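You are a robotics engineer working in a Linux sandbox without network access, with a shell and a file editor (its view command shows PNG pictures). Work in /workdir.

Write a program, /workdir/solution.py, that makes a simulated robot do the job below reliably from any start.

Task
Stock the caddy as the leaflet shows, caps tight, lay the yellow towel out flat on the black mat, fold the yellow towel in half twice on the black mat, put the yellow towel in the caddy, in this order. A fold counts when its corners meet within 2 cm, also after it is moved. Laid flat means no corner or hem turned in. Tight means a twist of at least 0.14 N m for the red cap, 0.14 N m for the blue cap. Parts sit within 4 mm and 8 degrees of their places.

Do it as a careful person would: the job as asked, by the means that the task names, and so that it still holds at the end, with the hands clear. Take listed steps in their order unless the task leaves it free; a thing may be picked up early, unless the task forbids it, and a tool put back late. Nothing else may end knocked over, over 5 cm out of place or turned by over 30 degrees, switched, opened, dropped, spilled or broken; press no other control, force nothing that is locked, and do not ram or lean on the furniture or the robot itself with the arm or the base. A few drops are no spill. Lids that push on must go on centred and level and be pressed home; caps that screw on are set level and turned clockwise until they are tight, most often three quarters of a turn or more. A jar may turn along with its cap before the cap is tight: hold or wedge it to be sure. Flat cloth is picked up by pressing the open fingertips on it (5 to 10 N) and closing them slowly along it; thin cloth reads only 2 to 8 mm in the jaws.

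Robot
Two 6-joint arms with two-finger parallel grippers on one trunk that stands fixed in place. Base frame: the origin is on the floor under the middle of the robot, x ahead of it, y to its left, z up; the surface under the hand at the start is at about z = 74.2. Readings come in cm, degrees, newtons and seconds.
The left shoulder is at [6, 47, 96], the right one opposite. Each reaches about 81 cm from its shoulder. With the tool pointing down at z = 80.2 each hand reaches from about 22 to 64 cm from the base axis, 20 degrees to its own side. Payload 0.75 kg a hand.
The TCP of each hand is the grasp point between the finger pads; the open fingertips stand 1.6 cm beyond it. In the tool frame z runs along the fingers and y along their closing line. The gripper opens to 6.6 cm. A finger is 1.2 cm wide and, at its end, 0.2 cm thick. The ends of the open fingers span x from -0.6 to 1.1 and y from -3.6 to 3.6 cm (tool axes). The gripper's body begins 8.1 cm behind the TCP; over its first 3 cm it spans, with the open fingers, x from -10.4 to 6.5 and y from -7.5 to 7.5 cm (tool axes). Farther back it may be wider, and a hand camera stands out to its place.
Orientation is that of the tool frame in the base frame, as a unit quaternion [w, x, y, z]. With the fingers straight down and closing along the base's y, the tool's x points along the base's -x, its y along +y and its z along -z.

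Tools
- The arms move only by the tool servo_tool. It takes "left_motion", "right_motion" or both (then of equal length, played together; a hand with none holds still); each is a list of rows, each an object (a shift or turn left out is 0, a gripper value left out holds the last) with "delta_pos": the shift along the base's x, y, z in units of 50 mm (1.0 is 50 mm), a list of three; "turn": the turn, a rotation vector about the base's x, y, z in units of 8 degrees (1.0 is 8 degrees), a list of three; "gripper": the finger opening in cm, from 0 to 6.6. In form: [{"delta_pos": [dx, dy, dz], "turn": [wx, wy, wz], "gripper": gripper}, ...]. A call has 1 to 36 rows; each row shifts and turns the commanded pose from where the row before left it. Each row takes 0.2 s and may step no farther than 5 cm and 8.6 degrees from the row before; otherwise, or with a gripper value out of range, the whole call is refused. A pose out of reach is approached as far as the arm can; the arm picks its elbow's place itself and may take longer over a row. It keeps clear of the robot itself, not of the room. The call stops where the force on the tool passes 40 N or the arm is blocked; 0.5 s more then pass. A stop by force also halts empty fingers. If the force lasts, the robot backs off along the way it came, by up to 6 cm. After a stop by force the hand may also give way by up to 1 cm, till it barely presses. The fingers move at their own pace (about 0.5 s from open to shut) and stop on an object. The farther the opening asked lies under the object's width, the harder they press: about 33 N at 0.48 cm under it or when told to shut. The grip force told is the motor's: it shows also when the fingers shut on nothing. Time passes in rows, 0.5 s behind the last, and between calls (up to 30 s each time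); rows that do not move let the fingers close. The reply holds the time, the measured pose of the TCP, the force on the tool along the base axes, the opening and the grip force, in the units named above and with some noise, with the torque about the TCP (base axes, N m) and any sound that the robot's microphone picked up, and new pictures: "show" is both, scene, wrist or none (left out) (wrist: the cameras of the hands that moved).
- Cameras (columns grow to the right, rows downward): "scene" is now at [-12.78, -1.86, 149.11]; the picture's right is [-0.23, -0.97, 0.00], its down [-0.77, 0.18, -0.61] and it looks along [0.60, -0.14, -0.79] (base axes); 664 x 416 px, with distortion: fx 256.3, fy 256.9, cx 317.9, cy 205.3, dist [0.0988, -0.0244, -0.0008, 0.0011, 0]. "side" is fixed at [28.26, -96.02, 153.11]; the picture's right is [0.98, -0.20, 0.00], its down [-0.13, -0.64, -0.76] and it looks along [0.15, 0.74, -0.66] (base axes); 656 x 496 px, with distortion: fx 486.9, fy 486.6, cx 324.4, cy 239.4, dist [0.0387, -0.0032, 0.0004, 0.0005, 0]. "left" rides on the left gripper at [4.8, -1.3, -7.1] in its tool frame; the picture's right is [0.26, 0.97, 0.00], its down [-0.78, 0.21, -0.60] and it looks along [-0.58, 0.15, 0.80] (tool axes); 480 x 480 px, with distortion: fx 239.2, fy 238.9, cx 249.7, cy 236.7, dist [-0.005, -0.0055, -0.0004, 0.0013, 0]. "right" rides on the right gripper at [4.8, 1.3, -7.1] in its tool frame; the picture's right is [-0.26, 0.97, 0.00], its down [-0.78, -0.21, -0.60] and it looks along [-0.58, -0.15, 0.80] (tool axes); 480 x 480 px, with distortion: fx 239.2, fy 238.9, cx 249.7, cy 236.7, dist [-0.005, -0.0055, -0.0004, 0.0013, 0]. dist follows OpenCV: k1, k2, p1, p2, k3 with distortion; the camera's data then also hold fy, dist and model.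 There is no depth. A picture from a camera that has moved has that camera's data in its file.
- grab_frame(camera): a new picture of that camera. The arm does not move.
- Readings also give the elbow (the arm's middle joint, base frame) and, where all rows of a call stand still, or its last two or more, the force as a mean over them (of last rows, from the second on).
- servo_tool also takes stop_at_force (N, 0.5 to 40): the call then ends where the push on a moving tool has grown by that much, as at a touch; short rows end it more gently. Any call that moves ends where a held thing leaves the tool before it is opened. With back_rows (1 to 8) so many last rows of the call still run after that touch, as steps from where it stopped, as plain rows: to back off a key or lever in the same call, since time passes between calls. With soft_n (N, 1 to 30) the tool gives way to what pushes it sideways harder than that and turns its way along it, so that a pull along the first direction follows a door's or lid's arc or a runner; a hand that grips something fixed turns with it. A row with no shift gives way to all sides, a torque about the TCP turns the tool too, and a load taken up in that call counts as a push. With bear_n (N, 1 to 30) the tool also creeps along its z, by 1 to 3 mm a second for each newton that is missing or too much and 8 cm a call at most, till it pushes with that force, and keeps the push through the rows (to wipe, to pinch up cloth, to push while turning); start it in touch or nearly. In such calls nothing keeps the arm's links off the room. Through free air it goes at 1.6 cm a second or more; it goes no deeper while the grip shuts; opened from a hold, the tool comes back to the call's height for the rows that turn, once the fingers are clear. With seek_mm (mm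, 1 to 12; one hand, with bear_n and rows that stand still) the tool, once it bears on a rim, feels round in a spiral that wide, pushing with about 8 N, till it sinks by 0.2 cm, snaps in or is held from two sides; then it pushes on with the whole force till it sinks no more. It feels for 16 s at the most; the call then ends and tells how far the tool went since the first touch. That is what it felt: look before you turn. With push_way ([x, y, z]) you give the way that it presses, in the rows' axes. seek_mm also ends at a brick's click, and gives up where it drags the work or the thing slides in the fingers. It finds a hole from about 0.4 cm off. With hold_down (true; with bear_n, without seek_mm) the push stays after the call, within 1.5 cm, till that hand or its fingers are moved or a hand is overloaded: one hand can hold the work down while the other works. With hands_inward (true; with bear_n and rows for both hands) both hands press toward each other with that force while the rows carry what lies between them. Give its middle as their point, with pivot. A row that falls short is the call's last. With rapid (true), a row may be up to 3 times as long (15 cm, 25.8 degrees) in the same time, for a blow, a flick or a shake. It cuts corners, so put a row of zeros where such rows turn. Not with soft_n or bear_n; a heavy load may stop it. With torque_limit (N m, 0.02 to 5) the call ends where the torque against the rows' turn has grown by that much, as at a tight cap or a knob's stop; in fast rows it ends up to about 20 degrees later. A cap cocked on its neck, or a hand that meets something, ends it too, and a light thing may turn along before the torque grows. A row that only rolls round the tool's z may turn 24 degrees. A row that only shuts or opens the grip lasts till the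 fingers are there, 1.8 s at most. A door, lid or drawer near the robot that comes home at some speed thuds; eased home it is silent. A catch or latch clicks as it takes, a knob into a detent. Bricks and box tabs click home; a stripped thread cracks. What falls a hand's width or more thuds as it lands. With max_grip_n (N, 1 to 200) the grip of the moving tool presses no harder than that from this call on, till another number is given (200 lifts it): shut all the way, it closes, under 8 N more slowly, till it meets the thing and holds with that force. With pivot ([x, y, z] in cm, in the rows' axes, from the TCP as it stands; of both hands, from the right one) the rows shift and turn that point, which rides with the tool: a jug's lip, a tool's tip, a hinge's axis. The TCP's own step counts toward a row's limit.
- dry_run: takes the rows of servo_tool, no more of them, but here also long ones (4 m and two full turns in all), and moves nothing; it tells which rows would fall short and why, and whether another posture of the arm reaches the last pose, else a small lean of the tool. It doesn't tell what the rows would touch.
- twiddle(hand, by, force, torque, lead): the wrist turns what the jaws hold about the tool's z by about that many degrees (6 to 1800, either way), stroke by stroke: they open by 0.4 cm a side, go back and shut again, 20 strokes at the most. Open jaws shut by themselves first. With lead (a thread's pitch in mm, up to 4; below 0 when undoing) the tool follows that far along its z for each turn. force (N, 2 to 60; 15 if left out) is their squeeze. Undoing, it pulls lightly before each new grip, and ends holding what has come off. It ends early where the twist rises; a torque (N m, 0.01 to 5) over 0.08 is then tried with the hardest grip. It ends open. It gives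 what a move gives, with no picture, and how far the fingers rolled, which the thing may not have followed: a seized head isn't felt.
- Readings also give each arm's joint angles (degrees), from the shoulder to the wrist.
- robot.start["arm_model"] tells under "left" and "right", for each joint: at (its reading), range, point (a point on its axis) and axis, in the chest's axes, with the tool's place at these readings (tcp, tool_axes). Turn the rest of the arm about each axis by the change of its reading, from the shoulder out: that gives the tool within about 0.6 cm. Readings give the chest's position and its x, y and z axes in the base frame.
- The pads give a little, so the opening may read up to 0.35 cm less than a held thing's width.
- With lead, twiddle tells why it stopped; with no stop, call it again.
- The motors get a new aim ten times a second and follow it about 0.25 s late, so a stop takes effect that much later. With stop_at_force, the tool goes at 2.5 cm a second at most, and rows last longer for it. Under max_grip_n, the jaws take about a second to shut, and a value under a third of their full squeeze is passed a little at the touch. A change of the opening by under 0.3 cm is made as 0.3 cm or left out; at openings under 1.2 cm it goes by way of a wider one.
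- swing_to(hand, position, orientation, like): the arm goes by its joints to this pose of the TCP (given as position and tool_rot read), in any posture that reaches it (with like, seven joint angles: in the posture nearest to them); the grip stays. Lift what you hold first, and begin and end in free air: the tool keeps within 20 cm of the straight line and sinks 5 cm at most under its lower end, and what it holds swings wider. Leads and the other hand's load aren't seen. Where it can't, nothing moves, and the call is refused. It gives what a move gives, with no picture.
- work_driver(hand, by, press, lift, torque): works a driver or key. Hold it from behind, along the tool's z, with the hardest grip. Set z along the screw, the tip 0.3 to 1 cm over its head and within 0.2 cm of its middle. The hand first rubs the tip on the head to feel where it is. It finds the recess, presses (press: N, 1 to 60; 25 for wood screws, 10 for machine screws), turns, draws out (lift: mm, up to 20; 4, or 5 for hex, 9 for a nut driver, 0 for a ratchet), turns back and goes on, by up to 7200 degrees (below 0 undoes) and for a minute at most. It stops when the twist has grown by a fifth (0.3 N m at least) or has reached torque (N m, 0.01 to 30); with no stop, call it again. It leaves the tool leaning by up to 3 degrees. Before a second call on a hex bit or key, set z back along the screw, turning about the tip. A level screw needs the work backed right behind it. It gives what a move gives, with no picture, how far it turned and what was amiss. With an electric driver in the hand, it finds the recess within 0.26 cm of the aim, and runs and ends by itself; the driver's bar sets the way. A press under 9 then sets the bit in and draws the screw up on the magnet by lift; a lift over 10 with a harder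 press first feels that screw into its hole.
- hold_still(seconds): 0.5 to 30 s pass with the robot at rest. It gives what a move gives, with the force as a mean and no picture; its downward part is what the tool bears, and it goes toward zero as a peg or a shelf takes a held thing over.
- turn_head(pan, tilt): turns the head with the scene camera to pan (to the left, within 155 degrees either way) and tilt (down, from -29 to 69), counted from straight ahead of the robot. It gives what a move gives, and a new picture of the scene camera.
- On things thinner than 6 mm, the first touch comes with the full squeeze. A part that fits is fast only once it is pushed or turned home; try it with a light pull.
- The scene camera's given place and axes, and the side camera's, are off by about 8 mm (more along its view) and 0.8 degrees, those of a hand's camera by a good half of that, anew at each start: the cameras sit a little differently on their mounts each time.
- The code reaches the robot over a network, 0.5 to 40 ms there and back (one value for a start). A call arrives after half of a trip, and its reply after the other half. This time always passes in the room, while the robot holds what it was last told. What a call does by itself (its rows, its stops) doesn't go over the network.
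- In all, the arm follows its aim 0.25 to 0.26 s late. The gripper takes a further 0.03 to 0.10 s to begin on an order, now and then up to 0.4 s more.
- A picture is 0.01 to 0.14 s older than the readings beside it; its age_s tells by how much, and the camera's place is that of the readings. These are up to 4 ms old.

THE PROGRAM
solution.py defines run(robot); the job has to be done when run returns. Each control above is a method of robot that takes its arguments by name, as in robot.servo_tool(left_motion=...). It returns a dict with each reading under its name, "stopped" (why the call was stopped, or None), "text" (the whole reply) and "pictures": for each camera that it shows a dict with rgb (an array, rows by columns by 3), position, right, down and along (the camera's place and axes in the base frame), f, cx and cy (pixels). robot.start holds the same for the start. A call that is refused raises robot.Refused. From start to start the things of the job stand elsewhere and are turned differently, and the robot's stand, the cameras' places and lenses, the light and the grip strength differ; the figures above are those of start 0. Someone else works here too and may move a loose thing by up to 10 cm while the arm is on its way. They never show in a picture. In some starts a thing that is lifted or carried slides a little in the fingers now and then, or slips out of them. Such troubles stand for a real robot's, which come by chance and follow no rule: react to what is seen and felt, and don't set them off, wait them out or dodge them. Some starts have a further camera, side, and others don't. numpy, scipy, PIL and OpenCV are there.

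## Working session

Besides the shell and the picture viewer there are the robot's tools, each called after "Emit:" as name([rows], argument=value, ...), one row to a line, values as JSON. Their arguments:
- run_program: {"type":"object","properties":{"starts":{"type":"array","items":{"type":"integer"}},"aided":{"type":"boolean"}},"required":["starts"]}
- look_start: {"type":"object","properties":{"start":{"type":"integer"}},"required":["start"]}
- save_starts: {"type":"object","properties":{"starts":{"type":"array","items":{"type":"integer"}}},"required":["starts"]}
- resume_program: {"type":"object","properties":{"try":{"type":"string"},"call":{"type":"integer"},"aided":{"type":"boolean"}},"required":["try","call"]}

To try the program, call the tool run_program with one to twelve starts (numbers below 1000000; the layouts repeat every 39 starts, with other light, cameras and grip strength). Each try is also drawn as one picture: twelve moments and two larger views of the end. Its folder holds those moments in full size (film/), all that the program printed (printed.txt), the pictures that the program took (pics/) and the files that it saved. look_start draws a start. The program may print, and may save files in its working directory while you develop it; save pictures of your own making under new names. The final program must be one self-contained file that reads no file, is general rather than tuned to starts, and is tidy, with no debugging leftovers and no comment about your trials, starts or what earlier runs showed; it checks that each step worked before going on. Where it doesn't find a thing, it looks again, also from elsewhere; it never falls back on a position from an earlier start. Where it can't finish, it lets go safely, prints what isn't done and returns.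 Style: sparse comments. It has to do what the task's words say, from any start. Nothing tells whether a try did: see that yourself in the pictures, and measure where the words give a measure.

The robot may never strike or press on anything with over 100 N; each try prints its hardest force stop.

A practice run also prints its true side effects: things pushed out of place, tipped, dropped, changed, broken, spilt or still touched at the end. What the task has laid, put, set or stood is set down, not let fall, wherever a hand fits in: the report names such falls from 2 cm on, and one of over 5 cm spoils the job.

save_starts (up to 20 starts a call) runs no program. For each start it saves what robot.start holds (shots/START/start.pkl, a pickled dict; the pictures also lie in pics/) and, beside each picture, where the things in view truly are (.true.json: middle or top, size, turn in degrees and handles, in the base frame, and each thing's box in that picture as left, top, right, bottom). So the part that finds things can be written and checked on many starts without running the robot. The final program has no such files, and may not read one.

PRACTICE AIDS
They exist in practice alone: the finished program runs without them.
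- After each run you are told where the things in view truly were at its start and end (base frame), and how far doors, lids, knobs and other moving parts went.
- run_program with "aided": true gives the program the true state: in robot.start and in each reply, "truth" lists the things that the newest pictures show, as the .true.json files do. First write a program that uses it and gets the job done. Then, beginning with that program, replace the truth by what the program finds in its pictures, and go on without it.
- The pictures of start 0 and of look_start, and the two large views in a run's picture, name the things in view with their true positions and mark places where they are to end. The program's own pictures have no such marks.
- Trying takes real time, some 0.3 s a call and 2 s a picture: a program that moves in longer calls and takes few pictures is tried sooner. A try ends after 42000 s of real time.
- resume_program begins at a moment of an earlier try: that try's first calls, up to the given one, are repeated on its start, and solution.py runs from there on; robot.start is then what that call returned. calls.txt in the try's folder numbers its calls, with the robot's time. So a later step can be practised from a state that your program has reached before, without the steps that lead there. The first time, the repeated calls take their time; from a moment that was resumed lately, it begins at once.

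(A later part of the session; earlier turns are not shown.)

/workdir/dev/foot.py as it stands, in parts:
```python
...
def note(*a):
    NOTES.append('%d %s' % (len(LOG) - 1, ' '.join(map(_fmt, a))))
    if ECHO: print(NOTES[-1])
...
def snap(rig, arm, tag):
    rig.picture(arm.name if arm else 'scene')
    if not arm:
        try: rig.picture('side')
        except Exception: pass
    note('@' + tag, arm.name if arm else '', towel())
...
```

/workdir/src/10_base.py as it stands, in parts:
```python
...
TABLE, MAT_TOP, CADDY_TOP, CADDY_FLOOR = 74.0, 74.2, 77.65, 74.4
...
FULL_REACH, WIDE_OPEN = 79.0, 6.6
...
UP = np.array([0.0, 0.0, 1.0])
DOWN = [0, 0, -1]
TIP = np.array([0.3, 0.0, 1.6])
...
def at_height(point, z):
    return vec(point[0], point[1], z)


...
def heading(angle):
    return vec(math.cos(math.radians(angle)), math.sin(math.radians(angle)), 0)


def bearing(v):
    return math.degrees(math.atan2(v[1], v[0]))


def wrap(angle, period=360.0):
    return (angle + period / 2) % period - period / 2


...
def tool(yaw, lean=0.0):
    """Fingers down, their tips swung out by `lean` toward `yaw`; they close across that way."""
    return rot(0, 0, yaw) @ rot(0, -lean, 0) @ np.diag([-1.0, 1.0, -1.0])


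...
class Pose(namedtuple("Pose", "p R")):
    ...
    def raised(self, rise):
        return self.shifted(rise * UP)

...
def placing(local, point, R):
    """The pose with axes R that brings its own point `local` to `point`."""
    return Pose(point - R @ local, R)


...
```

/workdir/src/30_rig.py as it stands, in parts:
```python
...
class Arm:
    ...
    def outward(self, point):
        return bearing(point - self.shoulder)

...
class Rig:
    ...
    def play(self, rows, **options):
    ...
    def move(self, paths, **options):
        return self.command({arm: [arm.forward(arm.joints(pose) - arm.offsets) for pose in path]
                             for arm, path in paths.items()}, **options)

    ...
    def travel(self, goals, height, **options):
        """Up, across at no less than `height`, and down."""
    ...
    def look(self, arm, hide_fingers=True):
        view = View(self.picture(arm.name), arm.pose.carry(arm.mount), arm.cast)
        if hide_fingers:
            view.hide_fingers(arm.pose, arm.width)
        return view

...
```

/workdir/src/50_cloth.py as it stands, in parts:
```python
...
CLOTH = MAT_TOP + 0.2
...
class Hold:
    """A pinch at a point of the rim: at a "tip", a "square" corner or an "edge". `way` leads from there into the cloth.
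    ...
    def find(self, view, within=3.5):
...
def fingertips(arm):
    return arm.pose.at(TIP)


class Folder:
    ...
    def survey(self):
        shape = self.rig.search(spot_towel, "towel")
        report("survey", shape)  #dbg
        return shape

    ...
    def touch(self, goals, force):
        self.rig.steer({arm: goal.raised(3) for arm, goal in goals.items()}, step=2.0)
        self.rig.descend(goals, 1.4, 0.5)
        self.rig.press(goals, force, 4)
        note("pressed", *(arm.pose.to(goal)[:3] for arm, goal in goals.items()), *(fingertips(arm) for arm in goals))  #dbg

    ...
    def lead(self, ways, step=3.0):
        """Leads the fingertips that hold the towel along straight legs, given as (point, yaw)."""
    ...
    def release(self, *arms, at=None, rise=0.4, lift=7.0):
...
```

```bash
cd /workdir && cat src/40_parts.py src/90_main.py dev/foot.py dev/build.sh dev/res.sh dev/e13.py
```

```text
# ---------------------------------------------------------------- bottles and caps

GRIP = {"bottle": vec(0.15, 0, 0), "cap": vec(0.0, 0, 0)}
GRIP_HEIGHT = {"bottle": 6.0, "cap": 1.9}
CARRY_HEIGHT = 93.0
TIGHT = 0.27


class Stocker:
    def __init__(self, rig, mat):
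        self.rig, self.mat = rig, mat
        self.parts = [Part(colour, kind) for kind in ("bottle", "cap") for colour in COLOURS]
        self.wells = rig.search(spot_wells, "caddy")
        self.mouths, self.cloth, self.load = {}, np.zeros((0, 2)), None

    def survey(self):
        self.rig.park(*self.rig.arms)
        view = self.rig.overview()
        for part in self.parts:
            if not part.done:
                part.place = part.spot(view)
                note("survey", part.name, part.place is None or part.place - foot_of(part), part.score)  #dbg
        self.cloth = WORKTOP.xy[WORKTOP.lay(view, view.share["yellow"], TABLE + 1) > 0.5]

    def clearance(self, point, part):
        gaps = [span(point, other.place) - other.radius for other in self.parts
                if other is not part and other.place is not None]
        return min(gaps + [np.linalg.norm(self.cloth - point[:2], axis=1).min(initial=20) + 1])

    def grasp_axes(self, arm, part):
        options = []
        for turn in range(-90, 91, 15):
            pose = arm.facing(part.place + GRIP_HEIGHT[part.kind] * UP, 0, turn)
            room = min(self.clearance(pose.at(vec(0, y, 0)), part) for y in (-4.5, 4.5))
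            options.append((abs(turn) * (0.01 + abs(pose.R[2, 1])) - min(room, 2.5), pose.R))
        return min(options, key=lambda option: option[0])[1]

    def find_in_hand(self, arm, part, held):
        """The part's pose in the tool frame, and the picture, with the hand and the part hidden."""
        if not part.fills(arm):
            raise Failure(f"the {part.name} is not in the fingers")
        view, spread = self.rig.look(arm, hide_fingers=False), (0.4, 0.15, 0.4, 1, 4)
        guess = arm.pose.carry(held)
        foot, quality = fit_part(view, part, guess, spread, 0.15)
        q0 = quality  #dbg
        if quality < 0.8:
            pivot = GRIP_HEIGHT[part.kind] * UP
            for drop, tilt in ((0, 0), (0.6, 0), (1.2, 0), (0.3, 12), (0.3, -12)):
                slid = guess.carry(placing(pivot, pivot - drop * UP, rot(0, tilt, 0)))
                other, better = fit_part(view, part, slid, spread, 0.5)
                if better > quality + 0.1:
                    foot, quality = other, better
        note("hand", arm.name, part.name, arm.width, arm.pose.relative(foot).p, rotvec(foot.R.T @ upright(foot.p, bearing(foot.R[:, 0])).R)[:2], q0, quality, "err", foot.p - foot_of(part))  #dbg
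        view.hide_fingers(arm.pose, arm.width)
        view.hide(foot.at(np.vstack([circle(part.radius, z) for z in (0, min(part.height, SHOULDER_HEIGHT))])), 3)
        self.load = arm, part, arm.pose.relative(foot)
        return self.load[2], view

    def pick(self, arm, part):
        rig = self.rig
        for _ in range(4):
            R, expected = self.grasp_axes(arm, part), part.place
            above = placing(vec(-2.5, 0, 0), expected + (part.height + 6) * UP, R)
            rig.travel({arm: above if arm.reaches(above) else arm.facing(above.p)}, CARRY_HEIGHT, grip=WIDE_OPEN)
            view = rig.look(arm)
            part.place = part.spot(view, Chart(expected - 13, expected + 13, 0.25))
            if part.place is None:
                raise Failure(f"the {part.name} is not where it was")
            foot, quality = fit_part(view, part, upright(part.place))
            note("above", arm.name, part.name, "coarse", part.place - foot.p, part.score, "err", foot.p - foot_of(part), quality)  #dbg
            if span(foot.p, expected) > 2.5:
                continue
            rig.descend({arm: placing(GRIP[part.kind], foot.p, R)}, part.height + 2.8)
            foot, quality = fit_part(rig.look(arm), part, upright(foot.p, bearing(R[:, 0])), reach=0.5)
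            note("hover", foot.p - foot_of(part), quality)  #dbg
            if quality > 0.55:
                break
        else:
            raise Failure(f"the {part.name} won't stay put")
        grasp = placing(GRIP[part.kind], foot.p + GRIP_HEIGHT[part.kind] * UP, R)
        rig.descend({arm: grasp}, 1.0, 0.0)
        note("grasp", arm.pose.to(grasp))  #dbg
        rig.settle({arm: grasp}, 0.2)
        rig.jaws([arm], 0, max_grip_n=25)
        held = arm.pose.relative(foot)
        held = Pose(held.p * vec(1, 0, 1), held.R)
        rig.move({arm: [grasp.raised(3)]}, step=1.5)
        return self.find_in_hand(arm, part, held)[0]

    def holding(self, arm, held, foot, yaw):
        """The hand's pose that stands the held part upright with its foot at `foot`."""
        R = Rotation.align_vectors([UP], [arm.pose.R @ held.R[:, 2]])[0].as_matrix() @ arm.pose.R
        return placing(held.p, foot, rot(0, 0, yaw - bearing(R[:, 1]) + 90) @ R)

    def let_go(self, arm, part, rise):
        self.load = None
        self.rig.jaws([arm], 2 * part.radius + 0.6, WIDE_OPEN)
        self.rig.move({arm: [arm.pose.raised(rise)]}, step=2.5)

    def put_down(self, arm, part, held):
        """Stands the held part on a free spot that both hands reach."""
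        rig = self.rig
        spots = [vec(x, y, TABLE) for x in range(27, 40) for y in range(-12, 7)]

        def cost(spot):
            margins = vec(*MAT_SIZE) / 2 - abs(self.mat.local(spot)[:2])
            return (max(span(spot, one.shoulder) for one in rig.arms) + 5 * max(7.5 - self.clearance(spot, part), 0)
                    + 50 * (abs(margins[1]) < 3.2 or margins[0] < 4.5))

        spot = min(spots, key=cost)
        if abs(self.mat.local(spot)[1]) < MAT_SIZE[1] / 2:
            spot = at_height(spot, MAT_TOP)
        rig.travel({arm: self.holding(arm, held, spot + 3 * UP, arm.outward(spot))}, CARRY_HEIGHT)
        held = self.find_in_hand(arm, part, held)[0]
        rig.descend({arm: self.holding(arm, held, spot, arm.outward(spot))}, 1.0, -0.1)
        part.place = at_height(arm.pose.carry(held).p, TABLE)
        note("put", arm.pose.carry(held).p - spot)  #dbg
        self.let_go(arm, part, part.height)
        rig.park(arm)

    def fetch(self, part):
        left, right = self.rig.arms
        if part.place is None:
            part.place = self.rig.search(part.spot, part.name)
        if not right.reaches(Pose(part.place + 9 * UP, tool(right.outward(part.place)))):
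            self.put_down(left, part, self.pick(left, part))
        return self.pick(right, part)

    def seat_bottle(self, part, held):
        rig, arm, well = self.rig, self.rig.right, self.wells[part.colour]
        yaw = arm.outward(well)
        rig.travel({arm: self.holding(arm, held, well + 6 * UP, yaw)}, CARRY_HEIGHT)
        held, view = self.find_in_hand(arm, part, held)
        well, quality = fit_well(view, part.colour, well, (20, 12, 7, 4, 2.5))
        note("well", well - well_of(part), quality)  #dbg
        rig.descend({arm: self.holding(arm, held, well, yaw)}, 3.8, 2.2)
        held, view = self.find_in_hand(arm, part, held)
        well, quality = fit_well(view, part.colour, well, (6, 4, 2.5))
        note("well", well - well_of(part), quality, "off", arm.pose.carry(held).p - well, "true", foot_of(part) - well_of(part))  #dbg
        goal = {arm: self.holding(arm, held, well, yaw)}
        rig.descend(goal, 1.1, 0.3, -0.6)
        note("down", arm.pose.carry(held).p - well)  #dbg
        for seek in (4, 7):
            if well[2] - arm.pose.carry(held).p[2] < 0.35:
                rig.press([arm], 8, 12, seek_mm=seek)
                note("seek", seek, arm.pose.carry(held).p - well)  #dbg
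        if well[2] - arm.pose.carry(held).p[2] < 0.35:
            raise Failure(f"the {part.name} doesn't enter its well")
        rig.command({arm: [arm.aim.raised(CADDY_FLOOR - 0.3 - arm.pose.carry(held).p[2])]}, step=0.8)
        foot = arm.pose.carry(self.find_in_hand(arm, part, held)[0]).p
        note("home", foot - well, LOG[-2]["reply"]["right_ft_force"])  #dbg
        if well[2] - foot[2] < 2.4:
            raise Failure(f"the {part.name} doesn't go down its well")
        self.let_go(arm, part, 7)
        foot, quality = fit_part(rig.look(arm), part, upright(foot))
        note("seated", foot.p - well, quality, "true", foot_of(part) - well_of(part), truth(part.colour + " sample bottle", "tilt"))  #dbg
        if quality < 0.4 or span(foot.p, well) > 0.8:
            raise Failure(f"the {part.name} doesn't stand in its well")
        self.wells[part.colour], self.mouths[part.colour] = well, foot.at(BOTTLE_HEIGHT * UP)

    def screw_cap(self, part, held):
        rig, arm, mouth = self.rig, self.rig.right, self.mouths[part.colour]
        bottle, yaw = Part(part.colour, "bottle"), arm.outward(mouth)
        rig.travel({arm: self.holding(arm, held, mouth + 8 * UP + 2.2 * heading(yaw), yaw)}, CARRY_HEIGHT)
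        held, view = self.find_in_hand(arm, part, held)
        foot, quality = fit_part(view, bottle, upright(mouth - BOTTLE_HEIGHT * UP))
        note("mouth", foot.at(BOTTLE_HEIGHT * UP) - mouth, quality)  #dbg
        mouth = foot.at(BOTTLE_HEIGHT * UP)
        goal = {arm: self.holding(arm, held, mouth, yaw)}
        for rise in (2.6, 1.4, 0.4, -0.6):
            rig.descend(goal, rise)
            note("down", rise, arm.pose.carry(held).p - mouth)  #dbg
        rig.press([arm], 6, 4)
        held = self.find_in_hand(arm, part, held)[0]
        note("on", arm.pose.carry(held).p - mouth, "true", foot_of(part) - foot_of(bottle), yaws(part))  #dbg
        if arm.pose.carry(held).p[2] > mouth[2] - 0.15:
            rig.press([arm], 6, 12, seek_mm=3)
            note("seek", arm.pose.carry(held).p - mouth)  #dbg
        if span(arm.pose.carry(held).p, mouth) > 0.7:
            raise Failure(f"the {part.name} doesn't sit on its bottle")
        self.load, part.done = None, True
        foot = self.tighten(arm, part, held)
        self.let_go(arm, part, 7)
        view = rig.look(arm)
        foot, quality = fit_part(view, part, upright(foot), (0.3, 0.3, 0.3, 3, 3), 0.5)
        well = fit_well(view, part.colour, self.wells[part.colour])[0]
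        note("capped", foot.p - well, foot.R[:2, 2], quality, "true", foot_of(part) - foot_of(bottle), foot_of(bottle) - well_of(part), yaws(part))  #dbg
        if quality < 0.4 or span(foot.p, well) > 1.0:
            raise Failure(f"the {part.name} doesn't sit on its bottle")

    def twist(self, arm, held, angle, force):
        """Turns the held cap clockwise while bearing on it; gives the torque, or None after a stop."""
        centre, turn, count = arm.pose.carry(held).p - arm.pose.p, rot(0, 0, -angle), math.ceil(angle / 8.4)
        rows = [{"turn": [0, 0, 0]}] * 2 + [{"turn": [0, 0, -angle / count / 8]}] * count
        arm.aim = Pose(arm.aim.p + centre - turn @ centre, turn @ arm.aim.R)
        reply = self.rig.play({arm: rows}, bear_n=force, push_way=DOWN, pivot=centre.tolist(), hold_down=True)
        note("twist", angle, force, reply[arm.name + "_torque"][2], *np.round(reply[arm.name + "_ft_force"]).astype(int), arm.width, (reply["stopped"] or "")[:50])  #dbg
        return None if reply["stopped"] else reply[arm.name + "_torque"][2]

    def regrip(self, arm, part, held):
        rig, guess, back = self.rig, arm.pose.carry(held).p, 160 + arm.joints(arm.aim)[5]
        rig.jaws([arm], 6.0)
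        rig.command({arm: [Pose(arm.aim.p + UP, rot(0, 0, back * k) @ arm.aim.R) for k in (0.5, 1, 1)]}, rapid=True)
        yaw = bearing(arm.pose.R[:, 1]) - 90
        foot = fit_part(rig.look(arm, False), part, upright(guess, yaw), (0.3, 0.3, 0.3, 2, 2), 0.5)[0]
        goal = {arm: Pose(foot.p + CAP_HEIGHT * UP, tool(yaw))}
        rig.descend(goal, 0.0)
        rig.settle(goal, 0.15)
        rig.jaws([arm], 0)
        note("regrip", foot.p - guess, foot.p[2] - self.wells[part.colour][2], "true", foot_of(part) - foot_of(Part(part.colour, "bottle")), yaws(part))  #dbg
        if not part.fills(arm):
            raise Failure(f"the {part.name} is not in the fingers")
        return arm.pose.relative(foot)

    def tighten(self, arm, part, held):
        """Bearing down wedges the bottle in its well, so that it takes the twist."""
        self.rig.jaws([arm], 0, max_grip_n=200)
        self.twist(arm, held, 150, 6)
        firm = 0
        for force in (15, 15, 15, 19, 19, 22):
            held, torque = self.regrip(arm, part, held), 0
            while torque is not None and arm.joints(arm.read)[5] < 115:
                torque = self.twist(arm, held, 33 if firm else 50, force)
                firm += torque is not None and torque > TIGHT
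                if firm == 2:
                    return arm.pose.carry(held).p
        raise Failure(f"the {part.name} doesn't get tight")

    def recover(self):
        if self.load and self.load[1].fills(self.load[0]):
            self.put_down(*self.load)
        self.load = None
        self.rig.jaws(self.rig.arms, WIDE_OPEN)
        self.survey()

    def stock(self):
        self.survey()
        for part in self.parts:
            for tries_left in (3, 2, 1, 0):
                try:
                    (self.screw_cap if part.kind == "cap" else self.seat_bottle)(part, self.fetch(part))
                    break
                except Failure as failure:
                    note("FAIL", failure)  #dbg
                    self.recover()
                    if part.done or not tries_left:
                        raise
            part.place, part.done = self.wells[part.colour], True
            self.rig.park(self.rig.right)


def run(robot):
    rig = Rig(robot)
    mat = rig.calibrate()
    choose(rig)  #dbg
    stocker = Stocker(rig, mat)
    stocker.stock()
    folder = Folder(rig, mat, sum(stocker.wells.values()) / 2 - vec(RINGS_TO_BAY, 0, 0))
    folder.stow(*folder.fold_twice(*folder.flatten()))


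# ---- development harness
import pickle, traceback, time as _time
LOG, TRUTH, NOTES = [], {}, []
np.set_printoptions(suppress=True, precision=2, linewidth=200)
def _fmt(a):
    if isinstance(a, (float, np.floating)): return '%.2f' % a
    if isinstance(a, np.ndarray) and a.ndim == 1: return '[' + ' '.join('%.2f' % x for x in a) + ']'
    return str(a).replace('\n', ' ')
def note(*a):
    NOTES.append('%d %s' % (len(LOG) - 1, ' '.join(map(_fmt, a))))
    if ECHO: print(NOTES[-1])
ECHO = False
def truth(name, key):
    return np.array(TRUTH[name][key], float) if name in TRUTH and key in TRUTH[name] else np.full(3, np.nan)
def _tn(part): return part.colour + (' cap' if part.kind == 'cap' else ' sample bottle')
def foot_of(part): return truth(_tn(part), 'centre') - part.height / 2 * UP
def well_of(part): return at_height(truth('black mat', 'top') + vec(7.97, -36.5 + (5.79 if part.colour == 'red' else -5.79), 0), CADDY_TOP)
def yaws(part): return 'yaw cap %s bottle %s tilt %s' % (truth(part.colour + ' cap', 'yaw'), truth(part.colour + ' sample bottle', 'yaw'), truth(part.colour + ' cap', 'tilt'))
OPT = {"worst": 1, "depth": 3.3, "aside": 2.6, "sdepth": 5.0, "saside": 3.2, "short": 1.5, "irondip": 6, "drag": 11, "c": 0.5, "iron": 0, "hem": 0, "yaw": 20, "rounds": 5, "in2": 1.5, "side": 1}
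def choose(rig):
    rng = np.random.default_rng(int(abs(rig.left.offsets[5]) * 1e6))
    OPT.update(iron=int(rng.integers(2)), hem=int(rng.integers(2)), side=int(rng.choice([1, -1])))
    OPT["yaw"] = 0 if OPT["hem"] else 30
    note("OPT", OPT)
def towel():
    t = TRUTH.get('yellow towel', {})
    return 'open %s top %s own %s' % (t.get('lies_open'), t.get('top_z'), str(t.get('own_corners')).replace(' ', ''))
def report(tag, shape): note('@' + tag, shape.area, towel())
def snap(rig, arm, tag):
    rig.picture(arm.name if arm else 'scene')
    if not arm:
        try: rig.picture('side')
        except Exception: pass
    note('@' + tag, arm.name if arm else '', towel())
class _Tap:
    def __init__(self, robot):
        self._r, self.Refused, self.start = robot, robot.Refused, robot.start
        self._keep('start', {}, robot.start)
    def _keep(self, name, args, reply):
        r = dict(reply); r['pictures'] = {c: {k: v for k, v in p.items() if k != 'rgb'} for c, p in reply.get('pictures', {}).items()}
        LOG.append({'call': name, 'args': args, 'reply': r, 'real': _time.time()})
        for t in reply.get('truth') or []: TRUTH[t['name']] = t
    def __getattr__(self, name):
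        def call(**args):
            reply = getattr(self._r, name)(**args); self._keep(name, args, reply); return reply
        return call
_run = run
def run(robot):
    try:
        _run(_Tap(robot))
    except Exception:
        note('EXC', traceback.format_exc()); print(traceback.format_exc()[-330:])
    finally:
        if not ECHO:
            pickle.dump(LOG, open('log.pkl', 'wb')); open('notes.txt', 'w').write('\n'.join(NOTES) + '\n')
#!/bin/bash
# dev/build.sh [main file] -> dev build;  dev/build.sh final -> clean build
cd /workdir
if [ "$1" = final ]; then cat src/[1-9]*.py | grep -v '#dbg' > solution.py
else cat src/[1-8]*.py ${1:-src/90_main.py} dev/foot.py > solution.py; fi
python3 -c "import ast;ast.parse(open('solution.py').read())" && wc -l solution.py
#!/bin/bash
# dev/res.sh CALRUN exp.py : dev build for resume_program; exp.py defines go(rig, mat, folder)
cd /workdir
python3 - "$1" <<'PY' > /tmp/res_head.py
import sys,pickle,os
exec(open('/workdir/dev/lib.py').read())
import io,contextlib
with contextlib.redirect_stdout(io.StringIO()): r=Replay(sys.argv[1])
d=pickle.load(open(r.dir+'/cal.pkl','rb'))
print('CAL_RUN=%r'%sys.argv[1])
print('CAL=%r'%pickle.dumps(d,0))
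print('''
def run(robot):
    d=pickle.loads(CAL); rig=Rig(robot); mat=Pose(*d['mat']); rig.scene_error,rig.scene_cast=d['scene']
    for a in rig.arms: a.offsets,m,a.cast=d[a.name]; a.mount=Pose(*m)
    pickle.dump(d,open('cal.pkl','wb'))
    go(rig,mat,Folder(rig,mat,at_height(mat.p+vec(-6.5,-36.5,0),CADDY_TOP)))
''')
PY
cat /tmp/res_head.py $2 > /tmp/res_main.py
dev/build.sh /tmp/res_main.py
def go(rig, mat, f):
    arm = rig.right
    corners, ahead = f.survey().corners()
    across, floor = vec(0, 1, 0), at_height(f.bay, CADDY_FLOOR)
    f.pinch({arm: Hold((corners[0] + corners[3]) / 2, ahead, "edge", depth=4.9, yaw=ahead - 90, dip=6)})
    if MODE == 4:
        pivot = at_height(f.held[arm][0] + 5 * heading(ahead), CLOTH + 2.5)
        f.lead({arm: [(pivot + radius * heading(angle), min(angle + 90, 360))
                      for radius, angle in zip(np.linspace(7, 15, 7), np.linspace(ahead + 180, 280, 7))]}, 1.5)
        snap(rig, None, "swung")
        f.lead({arm: [(floor + 15 * across + 5.5 * UP, 0), (floor + 10 * across + 7 * UP, 0)]}, 2.0)
        snap(rig, None, "rim")
        f.lead({arm: [(floor + 4 * across + 8 * UP, 0)]}, 2.0)
        snap(rig, None, "on")
        f.lead({arm: [(floor - 1.5 * across + 8 * UP, 0)]}, 3.0)
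        snap(rig, None, "off")
        f.lead({arm: [(floor - 4.5 * across + 2.5 * UP, 0)]}, 1.5)
    else:
        L = 12.5
        start = f.held[arm][0]
        f.lead({arm: [(at_height(start + vec(0, 0, 0), CLOTH + 8), None), (at_height(start + vec(3, -2, 0), CLOTH + L + 6), None)]}, 2.0)
        snap(rig, None, "up")
        f.lead({arm: [(floor + 8.5 * across + (L + 6) * UP, 0), (floor + 8.5 * across + (L + 2) * UP, 0)]}, 2.0)
        snap(rig, None, "hang")
        f.lead({arm: [(floor + by * across + h * UP, 0) for by, h in ((8, L), (4, L - 2), (-1, L - 5), (-4, 5), (-5, 2.5))]}, 1.5)
    snap(rig, None, "laid")
    f.release(arm, rise=1.0)
    f.survey()
```

```bash
cd /workdir
cat > dev/e15.py <<'E'
def go(rig, mat, f):
    arm = rig.right
    corners, ahead = f.survey().corners()
    way = ahead + 135
    hold = Hold(corners[1], way, "tip")
    def pose(): return placing(TIP, at_height(hold.point + 2.3 * heading(way), MAT_TOP), tool(way, -2))
    rig.travel({arm: pose().raised(7)}, 88, grip=WIDE_OPEN)
    hold.find(rig.look(arm))
    f.touch({arm: pose()}, 8)
    snap(rig, arm, "touched")
    for _ in range(3):
        reply = rig.play({arm: [{"gripper": 0.0}] * 2}, bear_n=8, push_way=DOWN, max_grip_n=200)
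        note("closed", arm.width, reply["stopped"])
        if arm.width < 1.4: break
    snap(rig, arm, "shut")
    rig.move({arm: [arm.pose.raised(3)]}, step=0.8)
    f.held[arm] = fingertips(arm), wrap(bearing(arm.pose.R[:, 1]) - 90 - arm.outward(hold.point))
    start, floor, slope, length = f.held[arm][0], at_height(f.bay, CADDY_FLOOR), heading(-45), 20.0
    f.lead({arm: [(at_height(start + 1.5 * heading(way), CLOTH + 8), None)]}, 2.0)
    snap(rig, arm, "peeled"); snap(rig, None, "peeled")
    f.lead({arm: [(at_height(start + 7 * heading(way), CLOTH + length + 7), None)]}, 2.0)
    snap(rig, None, "up")
    f.lead({arm: [(floor - 9.5 * slope + (length + 7) * UP, 135)] + [(floor - 9.5 * slope + (length + 2) * UP, 135)] * 2}, 2.0)
    snap(rig, None, "hang")
    f.lead({arm: [(floor + by * slope + height * UP, 135) for by, height in ((-8.5, length), (-2, length - 2.5), (4, length - 7), (8, 6), (9, 2.5))]}, 1.5)
    snap(rig, None, "laid")
    f.release(arm, rise=1.2)
    f.survey()
E
dev/res.sh 010_start10 dev/e15.py; cat dev/cr.py dev/wv.py
```

```text
1460 solution.py
exec(open('/workdir/dev/lib.py').read())
crops(sys.argv[1],[int(a) for a in sys.argv[2:]],int(os.environ.get('C',4)))
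# usage: wv.py run_start n n n ... : raw pictures of these calls
exec(open('/workdir/dev/lib.py').read())
r=Replay(sys.argv[1]); fs=[];lab=[]
for a in sys.argv[2:]:
    for (n,c),f in r.files.items():
        if n==int(a): fs.append(f); lab.append(f'{n} {c}')
mont(fs,'v/a.png',int(os.environ.get('C',4)),int(os.environ.get('W',400)),lab)
```

Emit:
resume_program(try="027_start10", call=443, aided=true)

```text
start 10: the program ran to its end; ended at 622 s after 32 calls; force stops 0; side effects: none; picture: runs/034_start10/film.png
truly, at the start (base frame, cm): red sample bottle middle [35.8, 30.6, 78.3], turned -122.0 degrees; blue sample bottle middle [26.2, 40.3, 78.3], turned 93.0 degrees; red cap middle [39.5, 40.9, 74.8], turned 38.0 degrees; blue cap middle [34.9, 22.8, 74.8], turned 152.0 degrees; yellow towel middle [56.1, 29.8, 76.0], its own corners [[50.7, 27.7, 74.1], [54.9, 18.0, 74.1], [56.7, 20.4, 75.0], [50.5, 41.0, 74.1]], 20% lying open; black mat top [44.5, -8.0, 74.2], turned -90.0 degrees; caddy top [38.0, -44.5, 74.4], turned -90.0 degrees
truly, at the end (base frame, cm): red sample bottle middle [52.7, -38.7, 78.7], turned 128.0 degrees; blue sample bottle middle [52.7, -50.3, 78.7], turned -71.0 degrees; red cap middle [52.7, -38.7, 82.8], turned -138.0 degrees; blue cap middle [52.7, -50.3, 82.9], turned 39.0 degrees; yellow towel middle [40.5, -46.2, 75.8], its own corners [[46.2, -52.3, 76.3], [47.0, -53.0, 76.6], [45.9, -52.5, 76.0], [45.8, -52.6, 74.5]], 20% lying open; black mat top [44.5, -8.0, 74.2], turned -90.0 degrees; caddy top [38.1, -44.5, 74.4], turned -90.0 degrees; caddy middle [41.6, -44.5, 75.8], turned -90.0 degrees
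```

```bash
cd /workdir && cut -c1-220 runs/034_start10/notes.txt
```

```text
1 @survey 290.69 open 0.26 top 76.7 own [[51.2,-15.3,75.1],[52.1,-15.4,75.7],[50.7,-16.1,74.5],[51.4,-16.6,74.4]]
3 find [51.80 -16.85 74.40] [-0.70 0.40 0.00] -10.83 129.56
7 pressed [-0.14 -0.05 -0.41] [50.14 -15.39 74.61]
8 @touched right open 0.26 top 76.7 own [[51.3,-15.4,74.9],[52.3,-15.7,75.3],[50.7,-16.1,74.5],[51.4,-16.6,74.3]]
9 closed 0.74 None
10 @shut right open 0.21 top 77.4 own [[51.2,-15.3,75.7],[52.1,-16.1,76.4],[51.0,-15.7,75.7],[51.4,-16.8,74.6]]
12 led [48.09 -15.47 80.05] 0.70
13 @peeled right open 0.19 top 82.9 own [[49.0,-15.4,81.1],[50.1,-15.9,81.6],[48.9,-15.8,81.2],[49.2,-16.8,79.9]]
15 @peeled  open 0.18 top 83.0 own [[49.0,-15.4,81.1],[50.1,-15.9,81.6],[48.9,-15.8,81.2],[49.2,-16.8,80.0]]
16 led [44.44 -11.69 100.23] 0.70
18 @up  open 0.11 top 103.2 own [[45.3,-11.6,101.3],[46.5,-11.9,101.8],[45.2,-11.9,101.4],[45.7,-12.9,100.2]]
19 led [31.52 -37.98 96.38] 0.70
21 @hang  open 0.11 top 99.5 own [[32.6,-38.4,97.6],[33.6,-39.0,98.2],[32.4,-38.7,97.7],[32.6,-39.6,96.4]]
22 led [43.94 -50.91 76.51] 0.70
24 @laid  open 0.18 top 80.0 own [[45.1,-51.3,77.6],[46.1,-52.0,78.1],[44.9,-51.6,77.6],[45.1,-52.5,76.3]]
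27 @down right open 0.19 top 79.4 own [[46.0,-51.6,76.5],[46.9,-52.3,77.1],[45.8,-51.9,76.6],[45.9,-52.8,75.2]]
28 open [0.01 -0.03 0.02]
30 @freed right open 0.2 top 79.3 own [[46.2,-52.3,76.3],[47.0,-53.0,76.6],[45.9,-52.5,76.0],[45.8,-52.6,74.5]]
32 @survey 219.44 open 0.2 top 79.3 own [[46.2,-52.3,76.3],[47.0,-53.0,76.6],[45.9,-52.5,76.0],[45.8,-52.6,74.5]]
```

```bash
cd /workdir && C=4 W=400 python3 dev/wv.py 034_start10 8 10 13 27 30 && cp v/a.png v/b.png && python3 dev/cr.py 034_start10 15 18 21 24 32
```

```text
(no output)
```

View /workdir/v/b.png

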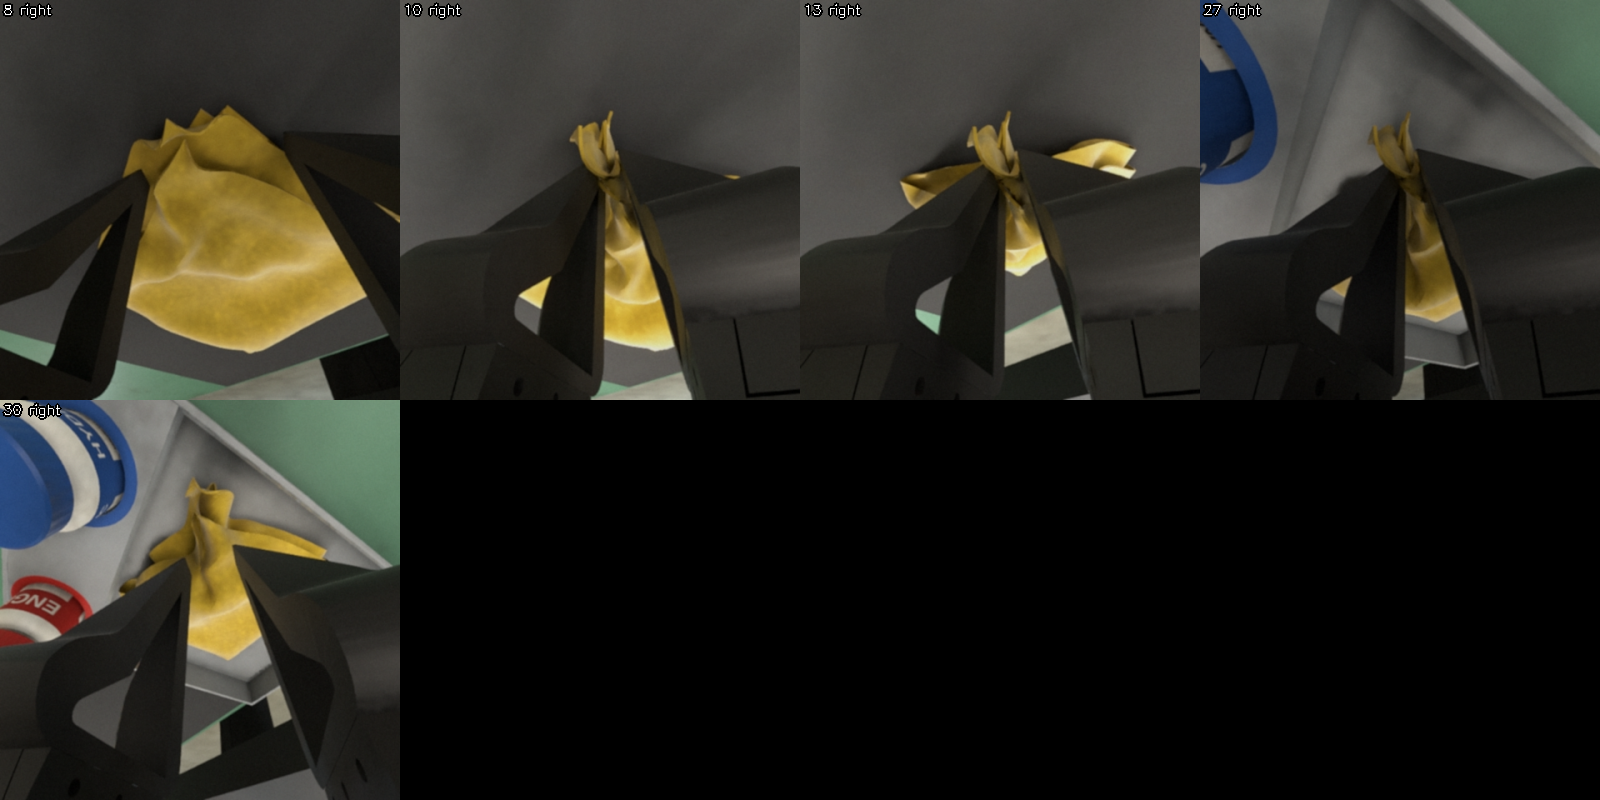

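View /workdir/runs/034_start10/film.png

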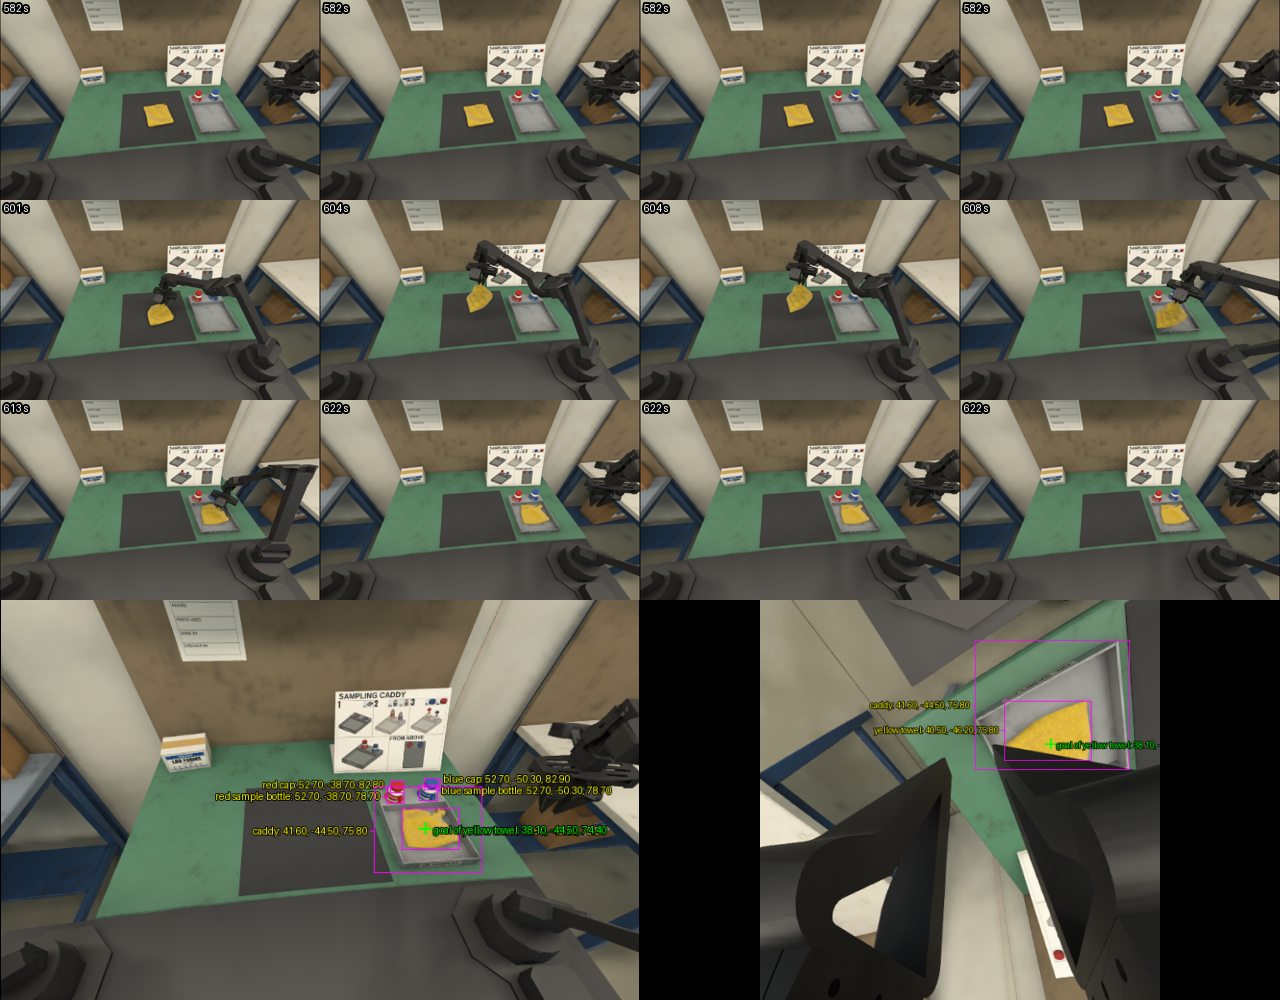

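```bash
cd /workdir && for s in 4 6; do echo "== $s"; grep -E "^[0-9]+ (on|twist|regrip|capped|FAIL|seek|mouth)" runs/010_start$s/notes.txt | cut -c1-170; done
```

```text
== 4
125 mouth [-0.02 -0.05 0.08] 1.00
131 on [0.17 0.08 -0.71] true [0.00 0.10 7.90] yaw cap 146.0 bottle -44.0 tilt 1.0
133 twist 150 6 0.07 0 0 10 4.05 
139 regrip [-0.06 0.13 0.11] 4.41 true [0.00 0.10 7.80] yaw cap -3.0 bottle -48.0 tilt 0.0
140 twist 50 15 0.00 -15 -2 17 4.08 
141 twist 50 15 0.05 -13 -2 15 4.05 
142 twist 50 15 0.10 -14 -4 17 4.05 
143 twist 50 15 0.11 -7 -1 17 4.05 
144 twist 50 15 0.26 -2 -1 18 4.05 
145 twist 50 15 0.12 -4 -2 18 4.05 
152 regrip [-0.24 0.14 0.34] 4.15 true [0.00 0.00 7.60] yaw cap 57.0 bottle -59.0 tilt 0.0
153 twist 50 15 0.11 -14 -2 16 4.08 
154 twist 50 15 0.14 -13 -3 16 4.05 
155 twist 50 15 0.28 -6 -2 19 4.05 
156 twist 33 15 0.29 -15 -4 17 4.05 
159 capped [-0.01 -0.05 4.01] [-0.01 0.02] 1.00 true [0.00 0.00 7.50] [0.13 0.01 -3.25] yaw cap -123.0 bottle -112.0 tilt 0.0
188 mouth [0.10 -0.04 0.15] 0.89
194 on [0.21 -0.05 -0.82] true [0.20 0.10 8.00] yaw cap -131.0 bottle 159.0 tilt 2.0
196 twist 150 6 0.12 1 1 9 4.08 
201 regrip [-0.11 0.15 0.10] 4.40 true [0.10 0.00 7.90] yaw cap 80.0 bottle 153.0 tilt 1.0
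202 twist 50 15 0.03 -11 1 17 4.08 
203 twist 50 15 0.06 -14 1 15 4.05 
204 twist 50 15 0.05 -14 2 16 4.05 
205 twist 50 15 0.22 -15 1 18 4.05 
206 twist 50 15 0.30 -2 0 18 4.05 
207 twist 33 15 0.23 -1 -1 18 4.05 
212 regrip [-0.29 0.30 0.37] 4.20 true [0.00 0.10 7.50] yaw cap 160.0 bottle 142.0 tilt 1.0
213 twist 33 15 0.01 -12 0 16 4.08 
214 twist 33 15 0.00 -14 0 16 4.08 
215 twist 33 15 0.08 -17 0 16 4.05 
216 twist 33 15 0.19 -16 0 18 4.05 
217 twist 33 15 0.12 -17 2 17 4.05 
218 twist 33 15 0.16 -12 1 16 4.05 
219 twist 33 15 0.16 -7 0 18 4.05 
220 twist 33 15 0.24 -3 0 19 4.05 
221 twist 33 15 0.18 -3 -1 18 4.05 
227 regrip [-0.31 0.21 0.22] 3.93 true [0.00 0.10 7.40] yaw cap -136.0 bottle 131.0 tilt 1.0
228 twist 33 15 0.13 -5 -2 19 4.02 
229 twist 33 15 0.13 -11 -6 15 2.34 
230 twist 33 15 -0.04 -4 0 -2 0.00 stopped in row 4 (right hand): the held thing left
238 regrip [0.05 0.23 0.11] 3.18 true [-0.40 0.10 7.30] yaw cap -153.0 bottle 125.0 tilt 6.0
238 FAIL the blue cap is not in the fingers
== 6
123 mouth [-0.02 -0.07 -0.26] 0.86
129 on [0.12 0.08 -0.45] true [0.00 0.00 7.90] yaw cap -149.0 bottle -62.0 tilt 1.0
131 twist 150 6 0.11 -1 -3 9 4.10 
139 regrip [-0.64 0.26 -0.03] 4.43 true [0.00 0.00 7.90] yaw cap 62.0 bottle -70.0 tilt 1.0
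140 twist 50 15 0.11 -11 -2 15 4.08 
141 twist 50 15 0.27 -10 -2 16 4.08 
142 twist 50 15 0.26 2 -2 19 4.08 
143 twist 50 15 0.17 4 -1 18 4.08 
144 twist 50 15 0.28 2 -2 16 4.08 
145 twist 33 15 0.18 0 -1 18 4.08 
152 regrip [-0.26 0.10 0.44] 4.27 true [0.10 0.00 7.70] yaw cap 150.0 bottle -123.0 tilt 1.0
153 twist 33 15 0.00 -13 -2 15 4.08 
154 twist 33 15 0.38 -12 -4 17 4.08 
157 capped [0.00 0.13 4.10] [-0.00 -0.01] 0.95 true [0.00 0.00 7.60] [0.13 0.01 -3.25] yaw cap 81.0 bottle -137.0 tilt 0.0
185 mouth [-0.01 -0.01 -0.18] 0.93
191 on [0.12 0.02 -0.57] true [0.00 0.00 7.90] yaw cap -173.0 bottle -163.0 tilt 0.0
193 twist 150 6 0.09 1 0 10 4.10 
201 regrip [-0.52 0.32 0.05] 4.49 true [0.00 0.00 7.80] yaw cap 36.0 bottle -172.0 tilt 0.0
202 twist 50 15 -0.01 -11 0 15 4.08 
203 twist 50 15 0.18 -11 1 14 4.08 
204 twist 50 15 0.21 -1 -2 16 4.08 
205 twist 50 15 0.20 1 -2 19 4.08 
206 twist 50 15 0.29 0 -2 17 4.08 
207 twist 33 15 0.19 -4 -2 18 4.08 
213 regrip [0.14 -0.15 -0.01] 3.82 true [-0.10 0.10 7.60] yaw cap 112.0 bottle 163.0 tilt 2.0
214 twist 33 15 0.26 -10 -3 17 3.15 
215 twist 33 15 -0.05 9 -3 0 0.00 stopped in row 5 (right hand): the held thing left
223 regrip [0.01 0.18 0.06] 2.80 true [-0.50 -0.10 7.60] yaw cap 92.0 bottle 166.0 tilt 6.0
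223 FAIL the blue cap is not in the fingers
```

```bash
cd /workdir && for s in 0 1 2 3 5 7 8 9 10 11; do echo "== $s"; grep -E "^[0-9]+ (on|twist|regrip|capped|FAIL)" runs/010_start$s/notes.txt | awk '{ if($2=="twist") printf "%s:%s ",$3,$5; else if($2=="regrip") printf "|R z%s t%s y%s/%s ",$6,$10,$13,$15; else if($2=="on") printf "ON t%s y%s/%s ",$9,$12,$14; else if ($2=="capped") print "=> z"$5,"t"$12,$0~/tilt/?$(NF-4)"/"$(NF-2)" tilt "$NF:"" ; else print }' | cut -c1-330; done
```

```text
== 0
ON t8.00] y103.0/36.0 150:0.07 |R z4.33 t7.80] y-45.0/31.0 50:0.03 50:0.01 50:0.14 50:0.38 33:0.26 33:0.16 33:0.45 => z4.10] t7.60] 19.0/3.0 tilt 0.0
ON t7.90] y127.0/-126.0 150:0.08 |R z4.33 t7.80] y-23.0/-125.0 50:0.01 50:0.08 50:0.33 33:0.36 => z4.15] t7.70] 154.0/-179.0 tilt 0.0
223 FAIL the right hand can't reach the towel
338 FAIL stopped in row 2 (right hand): the force on the tool passed its limit at 45 N (the readings are from after the stop); the commanded pose is now the measured one
352 FAIL stopped in row 2 (right hand): the force on the tool passed its limit at 40 N (the readings are from after the stop); the commanded pose is now the measured one
== 1
ON t8.60] y-40.0/145.0 150:0.08 |R z4.33 t7.80] y171.0/142.0 50:-0.01 50:0.10 50:0.11 50:0.14 50:0.30 33:0.31 => z4.06] t7.60] -121.0/127.0 tilt 0.0
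ON t7.90] y-108.0/165.0 150:0.07 |R z4.34 t7.90] y103.0/159.0 50:0.03 50:0.04 50:0.12 50:0.14 50:0.31 33:0.28 => z4.09] t7.60] 174.0/144.0 tilt 0.0
268 FAIL stopped in row 2 (right hand): the held thing left the tool; the commanded pose is now the measured one
== 2
ON t7.90] y7.0/-125.0 150:0.06 |R z4.41 t7.80] y-143.0/-128.0 50:0.03 50:-0.02 50:0.10 50:0.15 50:0.23 50:0.24 |R z4.15 t7.50] y-78.0/-132.0 50:0.05 50:0.06 50:0.24 50:0.35 33:0.29 => z3.94] t7.40] 53.0/169.0 tilt 0.0
ON t8.50] y113.0/-64.0 150:0.09 |R z4.38 t7.80] y-37.0/-67.0 50:0.03 50:0.09 50:0.10 50:0.30 33:0.28 => z4.14] t7.60] 91.0/-84.0 tilt 0.0
== 3
ON t7.90] y128.0/-32.0 150:0.10 |R z4.41 t7.80] y-22.0/-42.0 50:0.04 50:0.12 50:0.17 50:0.53 33:0.21 33:0.25 33:0.44 => z4.13] t7.60] 46.0/-104.0 tilt 0.0
ON t7.90] y136.0/-22.0 150:0.03 |R z4.40 t7.80] y-11.0/-31.0 50:-0.01 50:0.06 50:0.08 50:0.07 50:0.10 50:0.08 |R z4.17 t7.60] y97.0/9.0 50:0.02 50:0.11 50:0.12 50:0.19 50:0.29 33:0.18 |R z3.94 t7.40] y-142.0/33.0 33:0.28 => z3.81] t7.30] -171.0/30.0 tilt 0.0
328 FAIL stopped in row 1 (right hand): the force on the tool passed its limit at 40 N (the readings are from after the stop); the commanded pose is now the measured one
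424 FAIL the towel is not in the fingers
== 5
ON t7.90] y157.0/2.0 150:0.07 |R z4.41 t7.80] y9.0/-5.0 50:0.01 50:0.02 50:0.16 50:0.13 50:0.12 50:0.21 |R z4.20 t7.60] y72.0/-24.0 50:0.00 50:0.05 50:0.29 33:0.37 => z3.95] t7.40] -105.0/-39.0 tilt 0.0
ON t8.10] y-124.0/-149.0 150:0.09 |R z4.36 t7.80] y85.0/-154.0 50:0.02 50:0.02 50:0.10 50:0.11 50:0.11 50:0.19 |R z4.14 t7.60] y150.0/-158.0 50:0.24 50:0.13 50:0.27 50:0.22 50:0.53 33:0.58 => z3.91] t7.50] -134.0/56.0 tilt 0.0
366 FAIL the towel is not in the fingers
391 FAIL stopped in row 18 (left hand): the held thing left the tool; the commanded pose is now the measured one
== 7
ON t7.90] y51.0/-121.0 150:0.06 |R z4.44 t7.80] y-80.0/-108.0 50:0.01 50:0.07 50:0.26 50:0.13 50:0.16 50:0.29 |R z4.28 t7.70] y-13.0/-172.0 33:0.24 33:0.35 => z4.20] t7.60] -68.0/133.0 tilt 0.0
ON t7.90] y103.0/-59.0 150:0.09 |R z4.47 t7.80] y-47.0/-65.0 50:-0.01 50:0.05 50:0.28 33:0.26 33:0.16 33:0.22 33:0.39 => z4.20] t7.60] 31.0/-148.0 tilt 0.0
276 FAIL stopped in row 21 (right hand): the held thing left the tool; the commanded pose is now the measured one
== 8
ON t7.90] y-174.0/-44.0 150:0.07 |R z4.32 t7.80] y34.0/-49.0 50:0.06 50:0.08 50:0.14 50:0.32 33:0.23 33:0.24 33:0.22 |R z4.14 t7.60] y112.0/-107.0 33:0.17 33:0.51 => z4.10] t7.60] 48.0/-127.0 tilt 0.0
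ON t7.90] y87.0/100.0 150:0.01 |R z4.31 t7.80] y-63.0/96.0 50:0.07 50:0.13 50:0.37 33:0.26 33:0.32 => z4.11] t7.70] 86.0/55.0 tilt 0.0
398 FAIL stopped in row 2 (right hand): the held thing left the tool; the commanded pose is now the measured one
== 9
ON t7.90] y-23.0/-138.0 150:0.12 |R z4.37 t7.80] y-172.0/-143.0 50:0.01 50:0.15 50:0.29 33:0.22 33:0.20 33:0.42 => z4.14] t7.60] -59.0/-177.0 tilt 0.0
ON t7.90] y-13.0/-70.0 150:0.09 |R z4.38 t7.80] y-161.0/-74.0 50:0.06 50:0.06 50:0.25 50:-0.07 |R z4.29 t7.70] y45.0/-80.0 50:0.04 50:-0.01 50:0.33 33:0.36 => z4.02] t7.60] -136.0/-127.0 tilt 0.0
321 FAIL stopped in row 2 (left hand): the held thing left the tool; the commanded pose is now the measured one
341 FAIL the towel is not in the fingers
361 FAIL stopped in row 2 (left hand): the held thing left the tool; the commanded pose is now the measured one
== 10
ON t7.90] y-69.0/162.0 150:0.13 |R z4.35 t7.80] y142.0/157.0 50:0.02 50:0.05 50:0.04 50:0.22 50:0.43 33:0.40 => z4.11] t7.60] -138.0/128.0 tilt 0.0
ON t8.00] y59.0/-24.0 150:0.07 |R z4.33 t7.80] y-90.0/-32.0 50:0.01 50:0.00 50:0.01 50:0.44 33:0.46 => z4.11] t7.70] 39.0/-71.0 tilt 0.0
== 11
ON t7.90] y111.0/-114.0 150:0.08 |R z4.39 t7.80] y-39.0/-117.0 50:0.06 50:0.24 50:0.37 33:0.35 => z4.24] t7.70] 138.0/157.0 tilt 0.0
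ON t7.90] y-116.0/6.0 150:0.11 |R z4.33 t7.80] y95.0/2.0 50:0.06 50:0.24 50:0.43 33:0.37 => z4.24] t7.70] -88.0/-94.0 tilt 0.0
289 FAIL stopped in row 15 (left hand): the held thing left the tool; the commanded pose is now the measured one
337 FAIL stopped in row 6 (left hand): the held thing left the tool; the commanded pose is now the measured one
```

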